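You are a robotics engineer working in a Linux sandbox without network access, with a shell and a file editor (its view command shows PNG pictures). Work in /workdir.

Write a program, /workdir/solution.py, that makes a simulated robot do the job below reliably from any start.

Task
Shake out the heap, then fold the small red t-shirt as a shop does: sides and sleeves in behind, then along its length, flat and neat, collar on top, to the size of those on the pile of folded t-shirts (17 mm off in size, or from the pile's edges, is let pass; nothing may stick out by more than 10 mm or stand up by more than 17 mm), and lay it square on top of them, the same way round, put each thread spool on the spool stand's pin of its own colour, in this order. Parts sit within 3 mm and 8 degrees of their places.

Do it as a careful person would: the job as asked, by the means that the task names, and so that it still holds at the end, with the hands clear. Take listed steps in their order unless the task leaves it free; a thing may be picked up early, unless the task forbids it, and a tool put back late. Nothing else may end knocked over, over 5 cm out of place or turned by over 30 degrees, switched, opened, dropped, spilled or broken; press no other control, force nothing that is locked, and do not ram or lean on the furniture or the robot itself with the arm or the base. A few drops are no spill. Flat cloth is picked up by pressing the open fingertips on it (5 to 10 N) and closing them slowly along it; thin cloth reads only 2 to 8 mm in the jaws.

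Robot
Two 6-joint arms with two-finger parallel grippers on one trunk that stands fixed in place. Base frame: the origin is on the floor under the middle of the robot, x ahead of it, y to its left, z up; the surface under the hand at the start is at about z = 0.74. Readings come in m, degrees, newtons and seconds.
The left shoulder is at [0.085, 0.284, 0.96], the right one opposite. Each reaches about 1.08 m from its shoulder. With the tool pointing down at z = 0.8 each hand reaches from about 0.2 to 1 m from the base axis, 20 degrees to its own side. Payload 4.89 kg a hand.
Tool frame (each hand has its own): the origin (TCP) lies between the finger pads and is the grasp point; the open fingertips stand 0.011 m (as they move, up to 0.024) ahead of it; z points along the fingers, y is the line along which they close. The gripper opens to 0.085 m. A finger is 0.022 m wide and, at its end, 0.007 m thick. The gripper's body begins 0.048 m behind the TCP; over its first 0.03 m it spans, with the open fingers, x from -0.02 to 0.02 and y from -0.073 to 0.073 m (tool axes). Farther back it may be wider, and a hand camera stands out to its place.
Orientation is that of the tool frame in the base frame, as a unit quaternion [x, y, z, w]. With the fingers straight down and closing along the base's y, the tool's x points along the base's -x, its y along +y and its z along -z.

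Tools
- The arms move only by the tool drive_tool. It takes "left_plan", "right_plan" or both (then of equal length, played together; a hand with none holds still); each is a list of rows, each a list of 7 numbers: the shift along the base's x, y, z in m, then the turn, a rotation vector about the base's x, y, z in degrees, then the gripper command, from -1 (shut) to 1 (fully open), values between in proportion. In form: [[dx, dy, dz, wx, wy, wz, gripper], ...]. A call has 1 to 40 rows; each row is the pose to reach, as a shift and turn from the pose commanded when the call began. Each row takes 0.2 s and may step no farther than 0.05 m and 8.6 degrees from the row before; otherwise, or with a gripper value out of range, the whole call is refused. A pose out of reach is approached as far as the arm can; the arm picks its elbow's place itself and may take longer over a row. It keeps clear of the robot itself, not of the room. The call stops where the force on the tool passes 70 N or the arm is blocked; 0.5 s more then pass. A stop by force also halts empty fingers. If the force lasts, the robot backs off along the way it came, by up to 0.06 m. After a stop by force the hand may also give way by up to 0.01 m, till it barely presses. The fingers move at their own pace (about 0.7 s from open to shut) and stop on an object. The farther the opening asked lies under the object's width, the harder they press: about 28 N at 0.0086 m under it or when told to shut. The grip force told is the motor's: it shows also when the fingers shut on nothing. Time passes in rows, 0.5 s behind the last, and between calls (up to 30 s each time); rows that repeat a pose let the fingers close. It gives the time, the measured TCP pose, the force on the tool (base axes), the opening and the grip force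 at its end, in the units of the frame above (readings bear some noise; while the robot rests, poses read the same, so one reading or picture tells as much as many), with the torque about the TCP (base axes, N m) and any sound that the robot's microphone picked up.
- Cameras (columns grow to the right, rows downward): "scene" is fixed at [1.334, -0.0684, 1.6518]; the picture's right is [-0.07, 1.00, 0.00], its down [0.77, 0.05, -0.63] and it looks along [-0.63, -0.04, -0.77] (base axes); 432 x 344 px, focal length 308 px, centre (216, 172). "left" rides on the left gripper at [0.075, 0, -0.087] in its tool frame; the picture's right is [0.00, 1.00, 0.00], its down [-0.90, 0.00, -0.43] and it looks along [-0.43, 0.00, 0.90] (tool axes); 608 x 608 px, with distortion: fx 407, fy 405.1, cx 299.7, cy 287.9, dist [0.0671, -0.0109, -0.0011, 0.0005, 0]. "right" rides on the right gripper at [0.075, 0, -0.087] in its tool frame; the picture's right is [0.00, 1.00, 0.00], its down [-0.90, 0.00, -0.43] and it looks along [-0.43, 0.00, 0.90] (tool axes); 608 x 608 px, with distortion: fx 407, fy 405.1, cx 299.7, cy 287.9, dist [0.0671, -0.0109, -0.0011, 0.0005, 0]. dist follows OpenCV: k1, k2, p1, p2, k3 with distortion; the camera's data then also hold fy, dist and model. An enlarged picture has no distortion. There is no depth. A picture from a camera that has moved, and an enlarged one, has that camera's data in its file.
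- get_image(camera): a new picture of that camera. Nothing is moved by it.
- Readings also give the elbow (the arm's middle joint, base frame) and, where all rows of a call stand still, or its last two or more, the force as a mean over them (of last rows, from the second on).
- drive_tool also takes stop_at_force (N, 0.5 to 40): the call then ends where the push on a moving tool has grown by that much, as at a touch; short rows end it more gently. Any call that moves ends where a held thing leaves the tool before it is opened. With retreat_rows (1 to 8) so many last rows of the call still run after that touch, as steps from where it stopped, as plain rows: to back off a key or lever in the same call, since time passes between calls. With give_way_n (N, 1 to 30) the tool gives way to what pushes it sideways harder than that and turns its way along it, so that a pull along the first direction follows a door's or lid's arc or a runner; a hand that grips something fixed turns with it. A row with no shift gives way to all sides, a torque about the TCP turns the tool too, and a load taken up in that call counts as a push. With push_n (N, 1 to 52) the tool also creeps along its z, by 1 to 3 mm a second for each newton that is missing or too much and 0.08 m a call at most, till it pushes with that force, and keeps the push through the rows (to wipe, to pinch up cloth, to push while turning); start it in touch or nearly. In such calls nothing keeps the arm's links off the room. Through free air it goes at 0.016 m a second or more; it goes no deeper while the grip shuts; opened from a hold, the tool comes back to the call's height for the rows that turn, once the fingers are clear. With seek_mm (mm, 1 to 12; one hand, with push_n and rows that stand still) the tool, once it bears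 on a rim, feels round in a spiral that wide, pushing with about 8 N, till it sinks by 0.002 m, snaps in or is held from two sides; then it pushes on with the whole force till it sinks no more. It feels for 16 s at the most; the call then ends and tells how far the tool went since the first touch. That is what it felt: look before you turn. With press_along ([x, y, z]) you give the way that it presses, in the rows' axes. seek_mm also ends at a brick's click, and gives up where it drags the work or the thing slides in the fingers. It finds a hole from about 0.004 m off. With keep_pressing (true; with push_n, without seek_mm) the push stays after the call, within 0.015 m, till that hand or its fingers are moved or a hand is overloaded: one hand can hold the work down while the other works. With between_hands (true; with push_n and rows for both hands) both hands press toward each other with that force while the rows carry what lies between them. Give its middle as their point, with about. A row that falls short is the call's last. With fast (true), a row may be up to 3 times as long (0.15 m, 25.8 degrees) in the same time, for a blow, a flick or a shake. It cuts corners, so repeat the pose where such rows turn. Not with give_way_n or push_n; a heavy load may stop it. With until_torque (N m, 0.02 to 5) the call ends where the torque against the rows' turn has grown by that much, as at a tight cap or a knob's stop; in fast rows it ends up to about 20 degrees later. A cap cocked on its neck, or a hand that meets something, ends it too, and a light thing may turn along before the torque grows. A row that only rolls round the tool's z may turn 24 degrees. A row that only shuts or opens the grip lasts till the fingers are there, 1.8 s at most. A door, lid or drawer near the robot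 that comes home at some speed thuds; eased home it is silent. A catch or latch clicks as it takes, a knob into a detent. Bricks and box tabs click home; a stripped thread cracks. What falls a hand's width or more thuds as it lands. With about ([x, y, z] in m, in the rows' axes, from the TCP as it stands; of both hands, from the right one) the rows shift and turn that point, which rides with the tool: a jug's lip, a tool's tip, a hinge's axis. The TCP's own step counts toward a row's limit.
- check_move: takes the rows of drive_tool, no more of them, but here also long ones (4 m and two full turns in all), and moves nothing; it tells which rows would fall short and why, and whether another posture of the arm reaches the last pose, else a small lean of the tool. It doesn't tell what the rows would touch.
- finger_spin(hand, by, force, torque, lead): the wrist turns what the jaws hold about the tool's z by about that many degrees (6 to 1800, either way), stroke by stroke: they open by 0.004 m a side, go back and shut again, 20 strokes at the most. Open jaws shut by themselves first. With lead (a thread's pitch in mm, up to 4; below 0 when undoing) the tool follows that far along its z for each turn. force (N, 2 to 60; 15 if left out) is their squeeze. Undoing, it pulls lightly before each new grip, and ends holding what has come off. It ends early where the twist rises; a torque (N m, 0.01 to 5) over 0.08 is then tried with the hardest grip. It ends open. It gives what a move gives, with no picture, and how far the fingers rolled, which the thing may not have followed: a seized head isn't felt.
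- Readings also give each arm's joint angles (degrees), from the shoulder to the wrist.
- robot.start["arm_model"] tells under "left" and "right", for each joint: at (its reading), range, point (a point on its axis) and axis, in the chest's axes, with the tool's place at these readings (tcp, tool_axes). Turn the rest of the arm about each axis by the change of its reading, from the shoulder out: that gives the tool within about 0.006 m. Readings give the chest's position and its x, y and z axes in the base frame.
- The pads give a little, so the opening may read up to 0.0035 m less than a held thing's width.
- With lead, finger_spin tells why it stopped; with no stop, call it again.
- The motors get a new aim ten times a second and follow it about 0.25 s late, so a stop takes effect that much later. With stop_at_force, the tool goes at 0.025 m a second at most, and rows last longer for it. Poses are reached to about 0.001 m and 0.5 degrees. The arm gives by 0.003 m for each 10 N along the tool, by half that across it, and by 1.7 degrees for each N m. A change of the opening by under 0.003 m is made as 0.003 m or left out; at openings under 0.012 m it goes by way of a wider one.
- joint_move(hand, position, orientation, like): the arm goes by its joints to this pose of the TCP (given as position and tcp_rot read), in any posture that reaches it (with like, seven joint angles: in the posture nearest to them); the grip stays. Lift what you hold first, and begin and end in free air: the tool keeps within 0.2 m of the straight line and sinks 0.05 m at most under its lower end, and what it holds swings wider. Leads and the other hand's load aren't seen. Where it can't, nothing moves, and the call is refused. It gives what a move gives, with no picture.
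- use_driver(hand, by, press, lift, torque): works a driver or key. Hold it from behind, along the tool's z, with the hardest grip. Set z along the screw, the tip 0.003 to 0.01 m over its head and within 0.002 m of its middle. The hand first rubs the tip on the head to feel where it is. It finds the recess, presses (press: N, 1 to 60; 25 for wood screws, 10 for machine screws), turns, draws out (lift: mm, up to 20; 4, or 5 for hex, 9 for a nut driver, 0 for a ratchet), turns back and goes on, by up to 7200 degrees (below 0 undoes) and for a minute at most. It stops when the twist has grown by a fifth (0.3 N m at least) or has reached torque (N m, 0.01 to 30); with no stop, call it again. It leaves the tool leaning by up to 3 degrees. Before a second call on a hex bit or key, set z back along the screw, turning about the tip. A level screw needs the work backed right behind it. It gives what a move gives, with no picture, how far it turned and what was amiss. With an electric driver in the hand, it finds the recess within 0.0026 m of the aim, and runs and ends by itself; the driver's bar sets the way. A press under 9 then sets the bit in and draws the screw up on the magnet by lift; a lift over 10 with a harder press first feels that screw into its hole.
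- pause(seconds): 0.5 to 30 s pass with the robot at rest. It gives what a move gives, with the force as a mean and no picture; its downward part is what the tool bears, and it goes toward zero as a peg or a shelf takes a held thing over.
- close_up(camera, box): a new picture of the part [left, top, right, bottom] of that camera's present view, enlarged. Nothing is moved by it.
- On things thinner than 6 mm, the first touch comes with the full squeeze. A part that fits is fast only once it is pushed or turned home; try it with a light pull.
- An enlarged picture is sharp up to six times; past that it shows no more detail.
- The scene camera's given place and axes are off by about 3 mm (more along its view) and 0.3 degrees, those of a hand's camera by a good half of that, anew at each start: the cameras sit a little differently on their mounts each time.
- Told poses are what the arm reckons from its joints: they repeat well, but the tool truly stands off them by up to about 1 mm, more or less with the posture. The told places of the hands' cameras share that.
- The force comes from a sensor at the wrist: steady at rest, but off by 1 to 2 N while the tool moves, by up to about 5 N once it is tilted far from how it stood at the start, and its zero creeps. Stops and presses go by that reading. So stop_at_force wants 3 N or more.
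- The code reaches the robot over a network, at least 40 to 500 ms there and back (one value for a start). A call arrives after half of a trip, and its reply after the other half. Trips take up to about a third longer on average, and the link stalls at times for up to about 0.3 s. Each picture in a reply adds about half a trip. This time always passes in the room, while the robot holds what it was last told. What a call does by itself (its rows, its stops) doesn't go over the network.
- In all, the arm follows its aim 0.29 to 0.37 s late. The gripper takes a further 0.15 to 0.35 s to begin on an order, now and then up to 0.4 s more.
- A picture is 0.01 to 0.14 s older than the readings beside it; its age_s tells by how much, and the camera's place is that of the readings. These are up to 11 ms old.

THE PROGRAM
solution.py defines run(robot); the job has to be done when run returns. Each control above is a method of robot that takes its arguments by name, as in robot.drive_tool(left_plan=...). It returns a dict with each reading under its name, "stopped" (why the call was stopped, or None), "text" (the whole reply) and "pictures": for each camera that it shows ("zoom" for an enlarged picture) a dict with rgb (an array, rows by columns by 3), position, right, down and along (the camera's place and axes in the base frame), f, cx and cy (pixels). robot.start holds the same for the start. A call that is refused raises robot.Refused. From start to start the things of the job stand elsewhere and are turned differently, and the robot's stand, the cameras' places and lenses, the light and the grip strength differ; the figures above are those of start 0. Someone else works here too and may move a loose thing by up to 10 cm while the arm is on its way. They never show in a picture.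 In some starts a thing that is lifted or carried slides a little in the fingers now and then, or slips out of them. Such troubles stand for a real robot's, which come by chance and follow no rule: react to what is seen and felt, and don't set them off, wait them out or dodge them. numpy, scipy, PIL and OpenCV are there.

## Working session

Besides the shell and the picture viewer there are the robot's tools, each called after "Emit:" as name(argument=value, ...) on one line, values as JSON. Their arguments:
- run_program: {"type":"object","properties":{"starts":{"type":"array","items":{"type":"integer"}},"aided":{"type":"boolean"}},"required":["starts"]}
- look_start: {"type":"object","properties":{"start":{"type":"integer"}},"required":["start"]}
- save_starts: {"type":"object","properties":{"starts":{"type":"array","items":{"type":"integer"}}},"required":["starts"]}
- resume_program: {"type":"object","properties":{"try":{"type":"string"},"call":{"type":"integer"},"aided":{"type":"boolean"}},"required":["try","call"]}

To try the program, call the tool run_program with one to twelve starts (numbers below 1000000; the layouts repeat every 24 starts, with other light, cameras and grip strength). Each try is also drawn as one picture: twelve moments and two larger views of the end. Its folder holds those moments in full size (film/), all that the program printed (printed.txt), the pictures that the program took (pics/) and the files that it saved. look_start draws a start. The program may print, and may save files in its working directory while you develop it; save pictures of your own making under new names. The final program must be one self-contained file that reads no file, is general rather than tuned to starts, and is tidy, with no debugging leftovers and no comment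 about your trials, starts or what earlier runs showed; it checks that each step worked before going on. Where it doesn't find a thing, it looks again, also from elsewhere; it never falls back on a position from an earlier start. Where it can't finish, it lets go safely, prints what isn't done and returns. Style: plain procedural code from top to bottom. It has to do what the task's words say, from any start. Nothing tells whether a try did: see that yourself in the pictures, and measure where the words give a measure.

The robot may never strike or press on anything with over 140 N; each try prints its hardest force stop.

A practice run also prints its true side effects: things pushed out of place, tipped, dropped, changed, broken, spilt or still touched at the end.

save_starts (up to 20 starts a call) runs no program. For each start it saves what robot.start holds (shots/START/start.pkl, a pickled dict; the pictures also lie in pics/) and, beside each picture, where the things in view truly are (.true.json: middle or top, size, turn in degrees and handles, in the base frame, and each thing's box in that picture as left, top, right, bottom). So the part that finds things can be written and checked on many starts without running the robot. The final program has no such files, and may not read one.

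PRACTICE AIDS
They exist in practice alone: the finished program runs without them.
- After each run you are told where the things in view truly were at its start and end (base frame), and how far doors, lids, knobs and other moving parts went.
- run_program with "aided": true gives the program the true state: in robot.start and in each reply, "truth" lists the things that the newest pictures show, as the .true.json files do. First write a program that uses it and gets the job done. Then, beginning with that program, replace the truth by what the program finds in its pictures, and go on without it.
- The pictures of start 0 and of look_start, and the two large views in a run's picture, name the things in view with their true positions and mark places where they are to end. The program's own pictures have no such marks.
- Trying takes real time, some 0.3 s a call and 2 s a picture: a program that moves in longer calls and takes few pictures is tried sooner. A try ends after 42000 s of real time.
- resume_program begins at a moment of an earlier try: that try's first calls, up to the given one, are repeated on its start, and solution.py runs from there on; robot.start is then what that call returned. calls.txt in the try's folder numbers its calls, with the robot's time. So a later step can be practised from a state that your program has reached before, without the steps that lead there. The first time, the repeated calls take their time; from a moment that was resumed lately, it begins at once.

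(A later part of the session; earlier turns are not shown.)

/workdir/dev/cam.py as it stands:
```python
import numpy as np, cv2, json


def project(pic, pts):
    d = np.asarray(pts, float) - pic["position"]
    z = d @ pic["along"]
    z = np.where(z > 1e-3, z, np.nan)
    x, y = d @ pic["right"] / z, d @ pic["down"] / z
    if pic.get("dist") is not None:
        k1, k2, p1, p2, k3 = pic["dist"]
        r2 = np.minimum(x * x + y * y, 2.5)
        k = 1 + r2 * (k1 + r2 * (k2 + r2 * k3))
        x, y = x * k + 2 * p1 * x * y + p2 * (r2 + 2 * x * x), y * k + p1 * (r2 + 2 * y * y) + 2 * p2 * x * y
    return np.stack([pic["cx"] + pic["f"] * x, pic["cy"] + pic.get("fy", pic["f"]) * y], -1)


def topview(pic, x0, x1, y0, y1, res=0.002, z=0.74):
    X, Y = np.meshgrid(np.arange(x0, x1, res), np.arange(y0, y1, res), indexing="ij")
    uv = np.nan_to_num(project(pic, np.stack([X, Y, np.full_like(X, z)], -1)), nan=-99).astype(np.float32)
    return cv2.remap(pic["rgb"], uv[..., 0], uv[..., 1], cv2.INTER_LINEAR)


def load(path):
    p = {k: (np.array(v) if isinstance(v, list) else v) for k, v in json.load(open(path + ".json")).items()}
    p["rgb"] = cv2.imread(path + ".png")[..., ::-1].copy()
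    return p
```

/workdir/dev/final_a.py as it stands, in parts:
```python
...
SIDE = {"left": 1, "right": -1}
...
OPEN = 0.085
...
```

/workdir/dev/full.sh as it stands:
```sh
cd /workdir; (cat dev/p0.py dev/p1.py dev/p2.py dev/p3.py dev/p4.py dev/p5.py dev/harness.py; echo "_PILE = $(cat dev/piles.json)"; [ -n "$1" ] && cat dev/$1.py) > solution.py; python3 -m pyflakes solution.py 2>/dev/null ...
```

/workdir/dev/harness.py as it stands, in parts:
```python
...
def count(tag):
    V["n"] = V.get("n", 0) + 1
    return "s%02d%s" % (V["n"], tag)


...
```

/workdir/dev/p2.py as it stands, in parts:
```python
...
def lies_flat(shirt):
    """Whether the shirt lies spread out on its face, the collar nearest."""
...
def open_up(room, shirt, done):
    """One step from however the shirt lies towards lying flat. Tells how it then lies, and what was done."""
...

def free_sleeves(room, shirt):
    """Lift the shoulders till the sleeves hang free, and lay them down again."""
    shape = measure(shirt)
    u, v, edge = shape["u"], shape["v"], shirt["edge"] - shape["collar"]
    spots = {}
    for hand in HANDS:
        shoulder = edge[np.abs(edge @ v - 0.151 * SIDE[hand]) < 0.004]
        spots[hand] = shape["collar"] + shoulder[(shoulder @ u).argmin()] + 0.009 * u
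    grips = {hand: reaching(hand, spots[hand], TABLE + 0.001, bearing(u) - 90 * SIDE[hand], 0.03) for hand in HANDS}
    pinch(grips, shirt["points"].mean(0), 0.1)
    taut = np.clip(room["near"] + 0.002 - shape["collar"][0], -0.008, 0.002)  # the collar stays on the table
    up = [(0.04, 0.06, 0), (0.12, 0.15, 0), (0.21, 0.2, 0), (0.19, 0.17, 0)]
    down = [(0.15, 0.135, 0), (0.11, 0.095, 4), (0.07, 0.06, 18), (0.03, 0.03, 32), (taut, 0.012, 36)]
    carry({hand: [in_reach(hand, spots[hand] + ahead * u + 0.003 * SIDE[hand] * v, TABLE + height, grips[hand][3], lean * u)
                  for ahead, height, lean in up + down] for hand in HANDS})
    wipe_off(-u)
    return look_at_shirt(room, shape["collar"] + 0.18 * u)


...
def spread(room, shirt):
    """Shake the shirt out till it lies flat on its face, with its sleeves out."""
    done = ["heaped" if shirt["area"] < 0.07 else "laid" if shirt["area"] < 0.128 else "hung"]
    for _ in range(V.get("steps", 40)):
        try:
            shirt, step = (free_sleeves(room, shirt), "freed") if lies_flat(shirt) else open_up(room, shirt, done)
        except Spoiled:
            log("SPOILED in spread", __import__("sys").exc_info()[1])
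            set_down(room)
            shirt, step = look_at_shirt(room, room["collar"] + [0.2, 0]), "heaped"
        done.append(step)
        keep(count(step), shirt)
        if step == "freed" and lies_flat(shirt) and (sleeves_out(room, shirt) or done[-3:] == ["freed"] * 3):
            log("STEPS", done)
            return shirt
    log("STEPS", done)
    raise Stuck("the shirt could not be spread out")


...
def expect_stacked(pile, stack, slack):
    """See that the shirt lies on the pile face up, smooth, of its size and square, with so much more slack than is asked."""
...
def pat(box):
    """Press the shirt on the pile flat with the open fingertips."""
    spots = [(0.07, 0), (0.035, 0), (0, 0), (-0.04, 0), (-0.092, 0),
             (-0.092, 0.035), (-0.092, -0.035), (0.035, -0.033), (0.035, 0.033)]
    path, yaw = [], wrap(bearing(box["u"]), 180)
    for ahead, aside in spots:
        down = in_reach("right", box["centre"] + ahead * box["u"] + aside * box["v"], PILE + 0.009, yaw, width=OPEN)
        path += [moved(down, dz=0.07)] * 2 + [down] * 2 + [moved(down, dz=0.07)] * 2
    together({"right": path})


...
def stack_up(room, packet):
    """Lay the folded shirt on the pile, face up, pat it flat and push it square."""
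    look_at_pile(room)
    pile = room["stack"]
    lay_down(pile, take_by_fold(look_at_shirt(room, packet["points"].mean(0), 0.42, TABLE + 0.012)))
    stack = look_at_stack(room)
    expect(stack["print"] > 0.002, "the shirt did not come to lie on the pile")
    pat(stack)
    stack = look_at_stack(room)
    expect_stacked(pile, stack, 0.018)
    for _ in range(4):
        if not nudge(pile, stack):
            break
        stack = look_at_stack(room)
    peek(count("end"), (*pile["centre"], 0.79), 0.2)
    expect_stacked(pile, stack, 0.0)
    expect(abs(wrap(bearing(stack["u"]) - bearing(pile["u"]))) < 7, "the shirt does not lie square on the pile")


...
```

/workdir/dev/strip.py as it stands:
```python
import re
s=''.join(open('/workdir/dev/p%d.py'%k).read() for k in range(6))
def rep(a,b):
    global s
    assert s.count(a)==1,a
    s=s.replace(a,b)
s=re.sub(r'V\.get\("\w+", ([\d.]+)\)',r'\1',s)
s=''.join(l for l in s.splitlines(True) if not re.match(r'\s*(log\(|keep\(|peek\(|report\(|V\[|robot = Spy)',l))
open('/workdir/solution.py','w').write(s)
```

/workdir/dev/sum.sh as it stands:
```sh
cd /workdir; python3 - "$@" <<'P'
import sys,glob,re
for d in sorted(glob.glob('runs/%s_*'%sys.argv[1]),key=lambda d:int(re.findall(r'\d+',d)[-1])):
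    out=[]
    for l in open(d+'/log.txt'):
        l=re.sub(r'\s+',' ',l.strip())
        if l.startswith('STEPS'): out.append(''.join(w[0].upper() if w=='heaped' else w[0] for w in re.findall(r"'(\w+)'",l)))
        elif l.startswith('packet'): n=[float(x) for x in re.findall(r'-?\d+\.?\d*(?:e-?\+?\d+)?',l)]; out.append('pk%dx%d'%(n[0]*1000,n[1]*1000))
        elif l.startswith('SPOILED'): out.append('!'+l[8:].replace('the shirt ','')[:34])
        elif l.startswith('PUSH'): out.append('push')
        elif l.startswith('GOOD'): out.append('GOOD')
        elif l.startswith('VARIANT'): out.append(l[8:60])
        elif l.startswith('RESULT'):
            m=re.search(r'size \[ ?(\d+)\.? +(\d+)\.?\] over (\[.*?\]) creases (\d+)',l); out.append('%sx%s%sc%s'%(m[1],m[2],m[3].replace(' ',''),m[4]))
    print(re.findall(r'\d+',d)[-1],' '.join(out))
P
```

```bash
cd /workdir; for d in runs/027_*; do echo ${d#runs/} $(grep -E "TRUE top|PUSH|SPOILED|PATF" $d/log.txt | sed -E 's/TRUE top ([0-9-]+).*/\1/; s/PUSH.* (-?[0-9]+)$/push\1/; s/SPOILED.*/!/; s/PATF.*, ([-0-9.]+)\]/F\1/' | tr '\n' ' '); done; sh dev/sum.sh 027; for d in runs/027_*; do echo ${d#runs/027_start} $(grep "TRUE top" $d/log.txt | tail -1 | cut -c10-) $(grep RESULT $d/log.txt | tail -1 | cut -c8-32); done; grep -E "flat\?|STEPS" runs/027_start76/log.txt; python3 dev/grid.py 027 's*laid,s*freed,s*hung,7spots1,8one,7spots-1,Astrip,s*packet,s*hanging,Zlast' 7 260 1 76,85
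```

```text
027_start76
027_start77 39 31 30 F12.5 F9.7 29 push-180 29
027_start78 48 33 32 F10.6 F12.0 29 push180 29
027_start79 40 31 30 F13.8 F10.2 28
027_start80 39 35 30 F11.3 F10.3 30
027_start81 39 30 28 F13.3 F9.2 28 push-90 28 push-90 28 push-90 28 push-90 28
027_start82 36 31 30 F12.0 F10.4 29
027_start83 35 28 25 F16.7 F13.0 26
027_start84 38 30 30 F15.0 F11.9 30 push0 30
027_start85 58 42 40 F12.4 F6.6 36 !
76 Hdhlflflfl
77 Hdhlfff pk221x173 227x179[-3,11,-4,-1]c8 228x177[-1,10,-7,-2]c11 228x178[-2,10,-6,-1]c17 228x180[-3,11,-6,0]c14 push 225x180[-1,7,-5,0]c15
78 Hdhlf pk219x178 230x180[3,10,-4,3]c0 232x178[5,11,-4,6]c0 232x177[5,12,-4,5]c2 232x180[4,13,-3,7]c4 push 232x180[5,11,-2,6]c4
79 Hdhlf pk218x181 228x181[1,8,-1,3]c0 235x181[7,9,-1,2]c0 236x181[7,9,-1,2]c0 235x182[6,10,0,3]c0
80 Hdhlf pk227x185 223x186[5,4,2,1]c6 224x184[3,6,2,1]c0 222x186[2,6,2,2]c0 222x187[1,6,3,3]c2
81 Hdhlf pk216x183 228x184[10,2,-5,15]c0 229x185[12,2,-6,17]c0 230x186[12,2,-6,18]c0 230x186[12,2,-6,18]c0 push 230x185[9,3,-3,10]c0 push 230x185[9,3,-3,10]c0 push 230x185[9,3,-3,10]c0 push 230x185[9,3,-3,10]c0
82 Hdhlflff pk223x178 232x184[9,4,0,4]c0 235x183[12,3,-1,3]c0 234x183[12,3,-1,3]c0 235x185[12,4,0,4]c0
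83 Hdhlflf pk227x179 227x184[-3,10,5,-1]c0 232x181[2,10,4,-4]c0 232x181[3,10,4,-4]c0 232x182[3,11,5,-4]c0
84 Hdhlf pk216x177 233x172[11,5,2,-6]c0 234x176[14,4,3,-3]c0 234x177[14,4,3,-4]c0 235x177[15,4,2,-2]c0 push 232x177[4,9,3,-2]c0
85 Hdhlf pk219x184 240x179[23,0,-10,5]c662 233x183[22,-6,-7,7]c580 231x183[20,-7,-7,7]c258 229x190[19,-8,1,8]c298 !does not lie smoothly
76
77 29 neck (97, -11) corners [(-113, 84), (-112, -83), (91, 76), (98, -81)] hem [(87, 27), (58, -11)] off [-4.8 -2.2 2.6] size
78 29 neck (99, -26) corners [(-117, -80), (-106, 87), (101, 74), (107, -82)] hem [(75, 8), (77, -11)] off [-3.2 -3. -4. ] size
79 28 neck (104, -4) corners [(-113, -86), (-110, 84), (98, -92), (101, 85)] hem [(74, 14), (72, -8)] off [-1.9 -1.9 0.3] size
80 30 neck (99, -15) corners [(-111, -84), (-98, 90), (92, -85), (95, 82)] hem [(106, 42), (95, -25)] off [-2.3 1.5 -1.8] size
81 28 neck (108, -16) corners [(-103, 80), (-97, -80), (95, -102), (104, 84)] hem [(87, 17), (98, -19)] off [ 2.4 -5.2 -1.1] size
82 29 neck (114, -4) corners [(-109, -80), (-103, 83), (106, -94), (111, 85)] hem [(85, 13), (84, -9)] off [ 4.2 -1.4 -0.7] size
83 26 neck (98, 3) corners [(-106, -86), (-103, 92), (92, 92), (103, -74)] hem [(93, 49), (79, -13)] off [-4.6 4.8 2.1] size
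84 30 neck (105, 3) corners [(-112, 78), (-97, -88), (94, 94), (109, -80)] hem [(81, 9), (84, -19)] off [-0.5 -0.4 3.3] size
85 36 neck (112, -13) corners [(-79, 81), (-78, -75), (120, 88), (125, -70)] hem [(107, 83), (119, -64)] off [13.2 -1.6 -1.7] size
flat? [0.147 0.447 0.324 2.465 1.625 0.247 0.198]
flat? [0.147 0.438 0.325 1.876 1.943 0.22  0.246]
flat? [0.147 0.438 0.325 1.876 1.943 0.22  0.246]
flat? [0.143 0.445 0.327 2.026 0.924 0.21  0.206]
flat? [0.148 0.441 0.326 1.903 1.134 0.229 0.242]
flat? [0.148 0.441 0.326 1.903 1.134 0.229 0.242]
flat? [0.144 0.447 0.325 2.249 1.432 0.215 0.201]
flat? [0.147 0.437 0.324 1.065 1.194 0.225 0.249]
flat? [0.147 0.437 0.324 1.065 1.194 0.225 0.249]
STEPS ['heaped', 'dragged', 'hung', 'laid', 'freed', 'laid', 'freed', 'laid', 'freed', 'laid']
```

View /workdir/view/m.png

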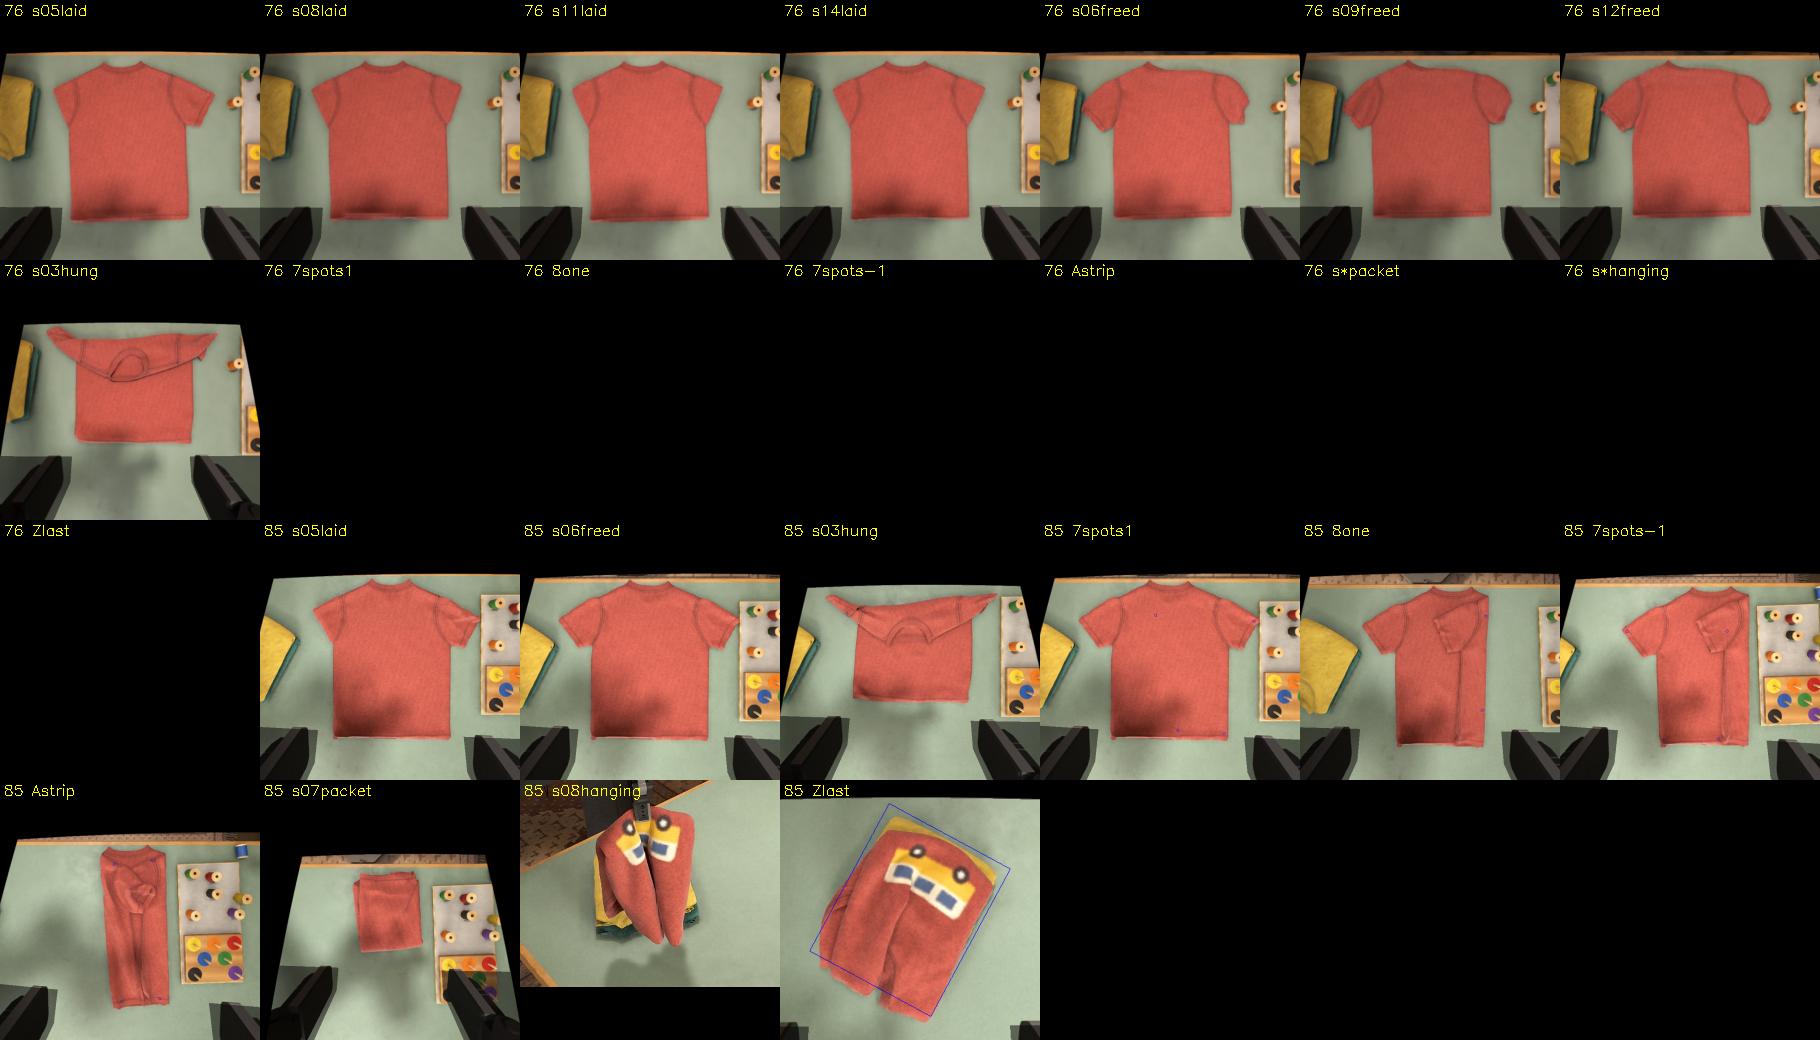

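```bash
cd /workdir; grep -n -A18 "^def free_sleeves" dev/old6_p2.py | grep -E "shoulder =|up =|down =|spots\[" ; for r in 020 021 022 023 024; do echo $r $(cat runs/${r}_*/log.txt | grep STEPS | sed "s/STEPS//; s/'\(.\)[a-z]*'/\1/g; s/[][, ]//g" | tr '\n' ' ') $(grep -h "shoulder = " runs/${r}_*/solution.py | sort -u | head -1); done; grep -A12 "^packet" runs/027_start85/log.txt | grep -v TRUTH | cut -c1-170 | tail -8; grep -A16 "^packet" runs/027_start85/log.txt | tail -4 | cut -c1-170; python3 dev/grid.py 027 's*hanging' 5 300 1 77,78,79,80,81,82,83,84,85; cp view/m.png view/h.png; python3 dev/grid.py 027 's*freed' 5 300 0.9 82,83; python3 -c "
import cv2,numpy as np
cv2.imwrite('view/m.png',np.vstack([cv2.imread('view/h.png'),cv2.imread('view/m.png')]))"
```

```text
300-        shoulder = edge[np.abs(edge @ v - 0.16 * SIDE[hand]) < 0.004]
301-        spots[hand] = shape["collar"] + shoulder[(shoulder @ u).argmin()] + 0.009 * u
302-    grips = {hand: reaching(hand, spots[hand], TABLE + 0.001, bearing(u) - 90 * SIDE[hand], 0.03) for hand in HANDS}
305-    up = [(0.04, 0.06, 0), (0.12, 0.15, 0), (0.21, 0.2, 0), (0.19, 0.17, 0)]
306-    down = [(0.15, 0.135, 0), (0.11, 0.095, 4), (0.07, 0.06, 18), (0.03, 0.03, 32), (taut, 0.012, 36)]
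307-    carry({hand: [in_reach(hand, spots[hand] + ahead * u + 0.003 * SIDE[hand] * v, TABLE + height, grips[hand][3], lean * u)
020 shoulder = edge[np.abs(edge @ v - 0.16 dev pics runs shots solution.py start0 view SIDE[hand]) < 0.004]
021 shoulder = edge[np.abs(edge @ v - 0.16 dev pics runs shots solution.py start0 view SIDE[hand]) < 0.004]
022 shoulder = edge[np.abs(edge @ v - 0.16 dev pics runs shots solution.py start0 view SIDE[hand]) < 0.004]
023 hdhl hhhdhhhlhhhhhdh hdhl hhhhhdhhdhhdhhd hdhl hhhhhhlhl hdhl hhhdhhhhhlhlh hdhl hhhhlhhlh hdhl hhhhhlhl hdhl lh hdhl hhhhhlhhhhhhhhh hdhl hhhhhlhhhhlhhhh hdhl hhhhhdhdhdhdhhh hdhl hhhhhhhhhlh hdhl hhhhhhl shoulder = edge[np.abs(edge @ v - 0.16 dev pics runs shots solution.py start0 view SIDE[hand]) < 0.004]
024 hdhl hdhl hdhl hdhl hdhl hdhl hl hdhl hdhl hdhl hhhhlhl hl hl hdhl hdhl hdhl shoulder = edge[np.abs(edge @ v - 0.16 dev pics runs shots solution.py start0 view SIDE[hand]) < 0.004]
#88 drive_tool t=237.8 real=3 rows=11 l[0.4499, 0.4703, 1.0484] w=0.0852 F=[0.0, -0.1, 0.0] r[0.6095, 0.1598, 1.0607] w=0.0848 F=[-0.3, 0.4, -0.4] 
#89 get_image t=None real=1 {'camera': 'right'}
#90 drive_tool t=241.8 real=3 rows=12 r[0.6594, 0.1748, 0.8511] w=0.0552 F=[0.0, 0.4, -0.1] 
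#91 drive_tool t=243.9 real=18 rows=5 r[0.659, 0.1745, 0.7705] w=0.0552 F=[0.2, -0.1, 0.1] 
#92 drive_tool t=246.0 real=52 rows=2 r[0.6608, 0.1749, 0.7758] w=0.0036 F=[0.0, 0.3, 0.0] 
held {'right': (0.0036, 0.0)}
#93 drive_tool t=252.1 real=142 rows=25 r[0.8122, -0.3984, 1.0658] w=0.0036 F=[-0.2, 0.3, -0.7] 
#94 close_up t=None real=7 {'camera': 'scene', 'box': [46, 163, 243, 320]}
#95 drive_tool t=256.2 real=102 rows=13 r[0.5609, -0.2672, 0.8242] w=0.0036 F=[0.3, -0.6, 1.1] 
#96 drive_tool t=258.4 real=52 rows=4 r[0.5164, -0.2437, 0.9035] w=0.0296 F=[0.2, 0.1, 0.9] 
#97 drive_tool t=263.6 real=4 rows=21 l[0.4501, 0.4698, 1.0485] w=0.0852 F=[0.5, 0.0, 0.3] r[0.7082, -0.3183, 1.0785] w=0.0828 F=[-0.4, 0.4, -0.1] 
#98 get_image t=None real=1 {'camera': 'right'}
```

View /workdir/view/m.png

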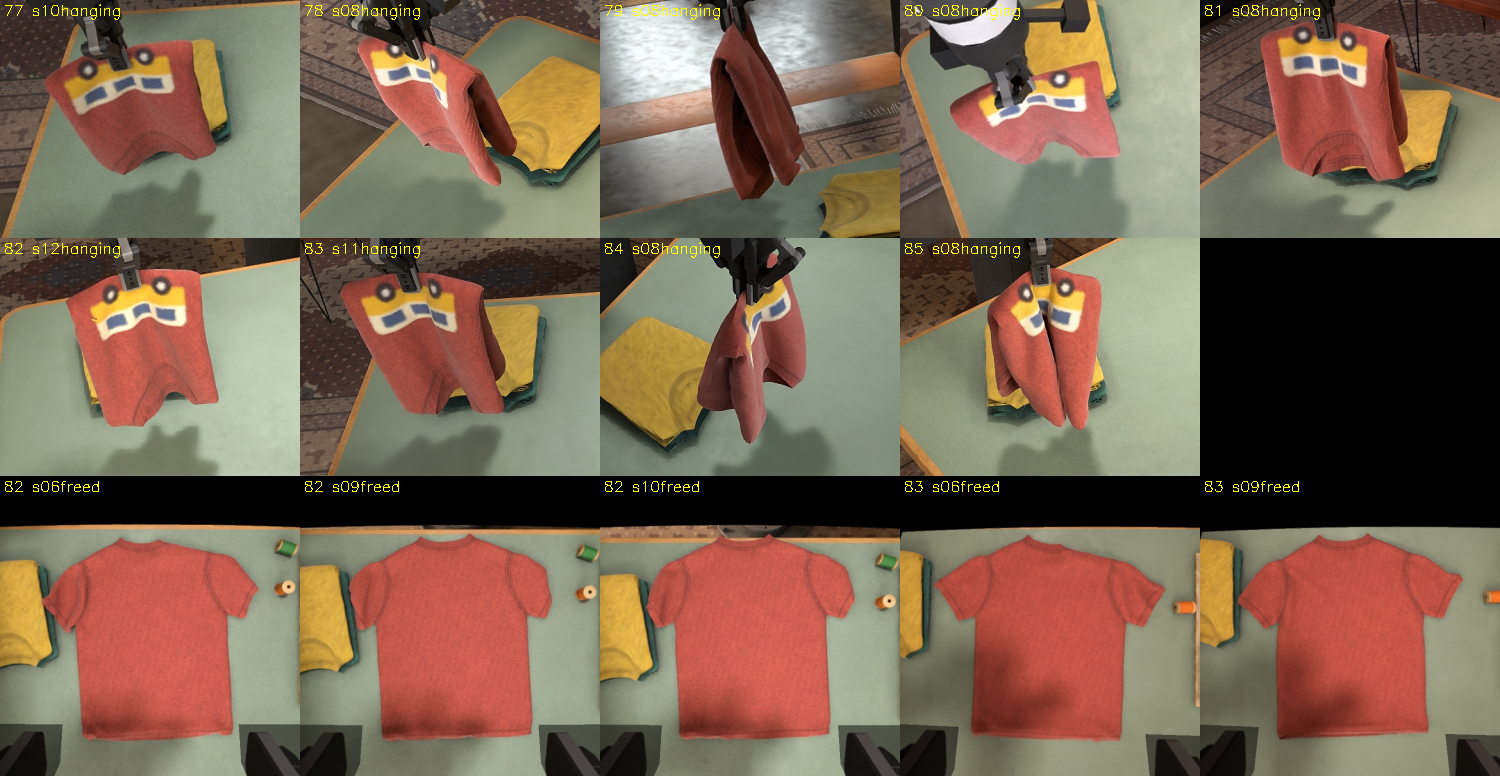

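```bash
cd /workdir; for d in runs/02[457]_*; do echo -n "${d#runs/0} "; grep -A14 "^packet" $d/log.txt | grep "^held" | sed "s/held {'right': //; s/}//" | tr '\n' ' '; echo -n "; "; done | sed 's/_start/:/g'; echo
python3 - <<'E'
def edit(f,pairs):
    s=open(f).read()
    for a,b in pairs:
        assert s.count(a)==1,a
        s=s.replace(a,b)
    open(f,'w').write(s)
edit('dev/p2.py',[('''def free_sleeves(room, shirt):
    """Lift the shoulders till the sleeves hang free, and lay them down again."""
''','''def free_sleeves(room, shirt, aside):
    """Lift the shoulders, this far from the middle, till the sleeves hang free, and lay them down again."""
'''),
('edge @ v - 0.151 * SIDE[hand]','edge @ v - aside * SIDE[hand]'),
('''        try:
            shirt, step = (free_sleeves(room, shirt), "freed") if lies_flat(shirt) else open_up(room, shirt, done)
''','''        relapses = sum(before == "freed" != after for before, after in zip(done, done[1:]))
        aside = (0.151, 0.135, 0.162, 0.118)[relapses % 4]  # where one hold has tucked the collar under, take another
        try:
            shirt, step = (free_sleeves(room, shirt, aside), "freed") if lies_flat(shirt) else open_up(room, shirt, done)
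'''),
('''    spots = [(0.07, 0), (0.035, 0), (0, 0), (-0.04, 0), (-0.092, 0),
             (-0.092, 0.035), (-0.092, -0.035), (0.035, -0.033), (0.035, 0.033)]
''','''    levels = (0.07, 0.035, 0, -0.042, -0.093)
    spots = [(ahead, 0) for ahead in levels] + [(ahead, aside) for ahead in levels[::-1] for aside in (0.031, -0.031)]
'''),
('PILE + 0.009, yaw, width=OPEN','PILE + 0.006, yaw, width=OPEN'),
('''    expect_stacked(pile, stack, 0.018)
''','''    expect_stacked(pile, stack, 0.006)  # a longer push would take the pile along
'''),
])
E
sh dev/full.sh; CL=1 python3 dev/fake2.py 9 | cut -c1-200
```

```text
24:28 (0.0052, -0.5) ; 24:30 (0.0048, 0.5) ; 24:31 (0.0043, -0.1) ; 24:35 (0.0052, -0.4) ; 24:37 (0.0036, 0.4) ; 24:42 (0.0045, 1.3) ; 24:43 (0.0057, 2.8) ; 24:44 (0.0036, 1.1) ; 24:46 (0.0047, 0.8) (0.0053, 2.0) ; 24:47 (0.0057, 1.4) ; 24:48 (0.0042, 0.3) ; 24:51 (0.0047, 0.5) ; 25:52 (0.0068, 1.2) ; 25:54 (0.0071, 0.4) ; 25:55 (0.0056, 1.3) ; 25:57 (0.0056, 1.8) ; 25:59 (0.0057, 0.5) ; 25:61 (0.0056, 0.5) ; 25:62 (0.0053, 2.5) ; 25:68 (0.0048, 1.3) ; 25:69 (0.0043, 0.2) ; 25:70 (0.0055, -0.5) ; 25:72 ; 25:75 ; 27:76 ; 27:77 (0.0072, 0.1) ; 27:78 (0.0081, 2.3) ; 27:79 (0.0043, 1.5) ; 27:80 (0.0045, 0.8) ; 27:81 (0.004, 1.3) ; 27:82 (0.0046, -0.5) ; 27:83 (0.0037, 1.4) ; 27:84 (0.0076, 1.1) ; 27:85 (0.0036, 0.0) ; 
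Done.
9 ok 217.3 ['PUSH [ 0.0134 -0.0105] 90', 'PUSH [ 0.0123 -0.0098] -90']
   near 0.33 draw_left 53 w2-w3 L863 r0 | fold_sideright 75 w3-w2 L835 r17 | fold_length 41 w3-w3 L887 r3
```

```bash
cd /workdir; python3 dev/strip.py; python3 -B -c "import solution"; grep -nE "\bV\b|[^.]log\(|keep\(|peek|truth|Spy|report" solution.py; cp solution.py dev/final_b.py; md5sum solution.py; grep -n "#" solution.py | grep -v -- "-----" | sed 's/.*#/#/'
```

```text
82:    """The pose that the hand reports, with its yaw counted on from the commanded one."""
97e31a3f02afb0ee5e1b4139c4ef1201  solution.py
# height of the top of the folded shirts
# place of a hand's camera in the tool frame
# hand -> commanded pose: x, y, z, yaw, lean along x, lean along y, opening
# hand -> foot of the arm
# hand -> measured correction of its camera's place, in the tool frame
# the newest reply
# the open fingers hide the lower corners
# the neck's notch shortens its end
# past the table's edge if it can
# by the sleeves, so that the hem falls free
# by one side, to turn it round
# the collar stays on the table
# where one hold has tucked the collar under, take another
# deep flaps at the hem stay shut
# the hand turns over with the cloth, as far as its reach and its camera let it
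# wrists apart
# the right hand has yet to fold the hem
# a curled hem unrolls on the way
# the wrists lean apart
# it stops swinging meanwhile
# the raised rim seems to lie farther out, the collar's tips most
# a longer push would take the pile along
# heights of their tops
# of the coloured disc round each pin
# redness and yellowness
# height of the fingertips at which a held spool clears the others
# from the spools' corner
# set it back, to take it afresh
# a spool that has slipped may lie between the pins
```

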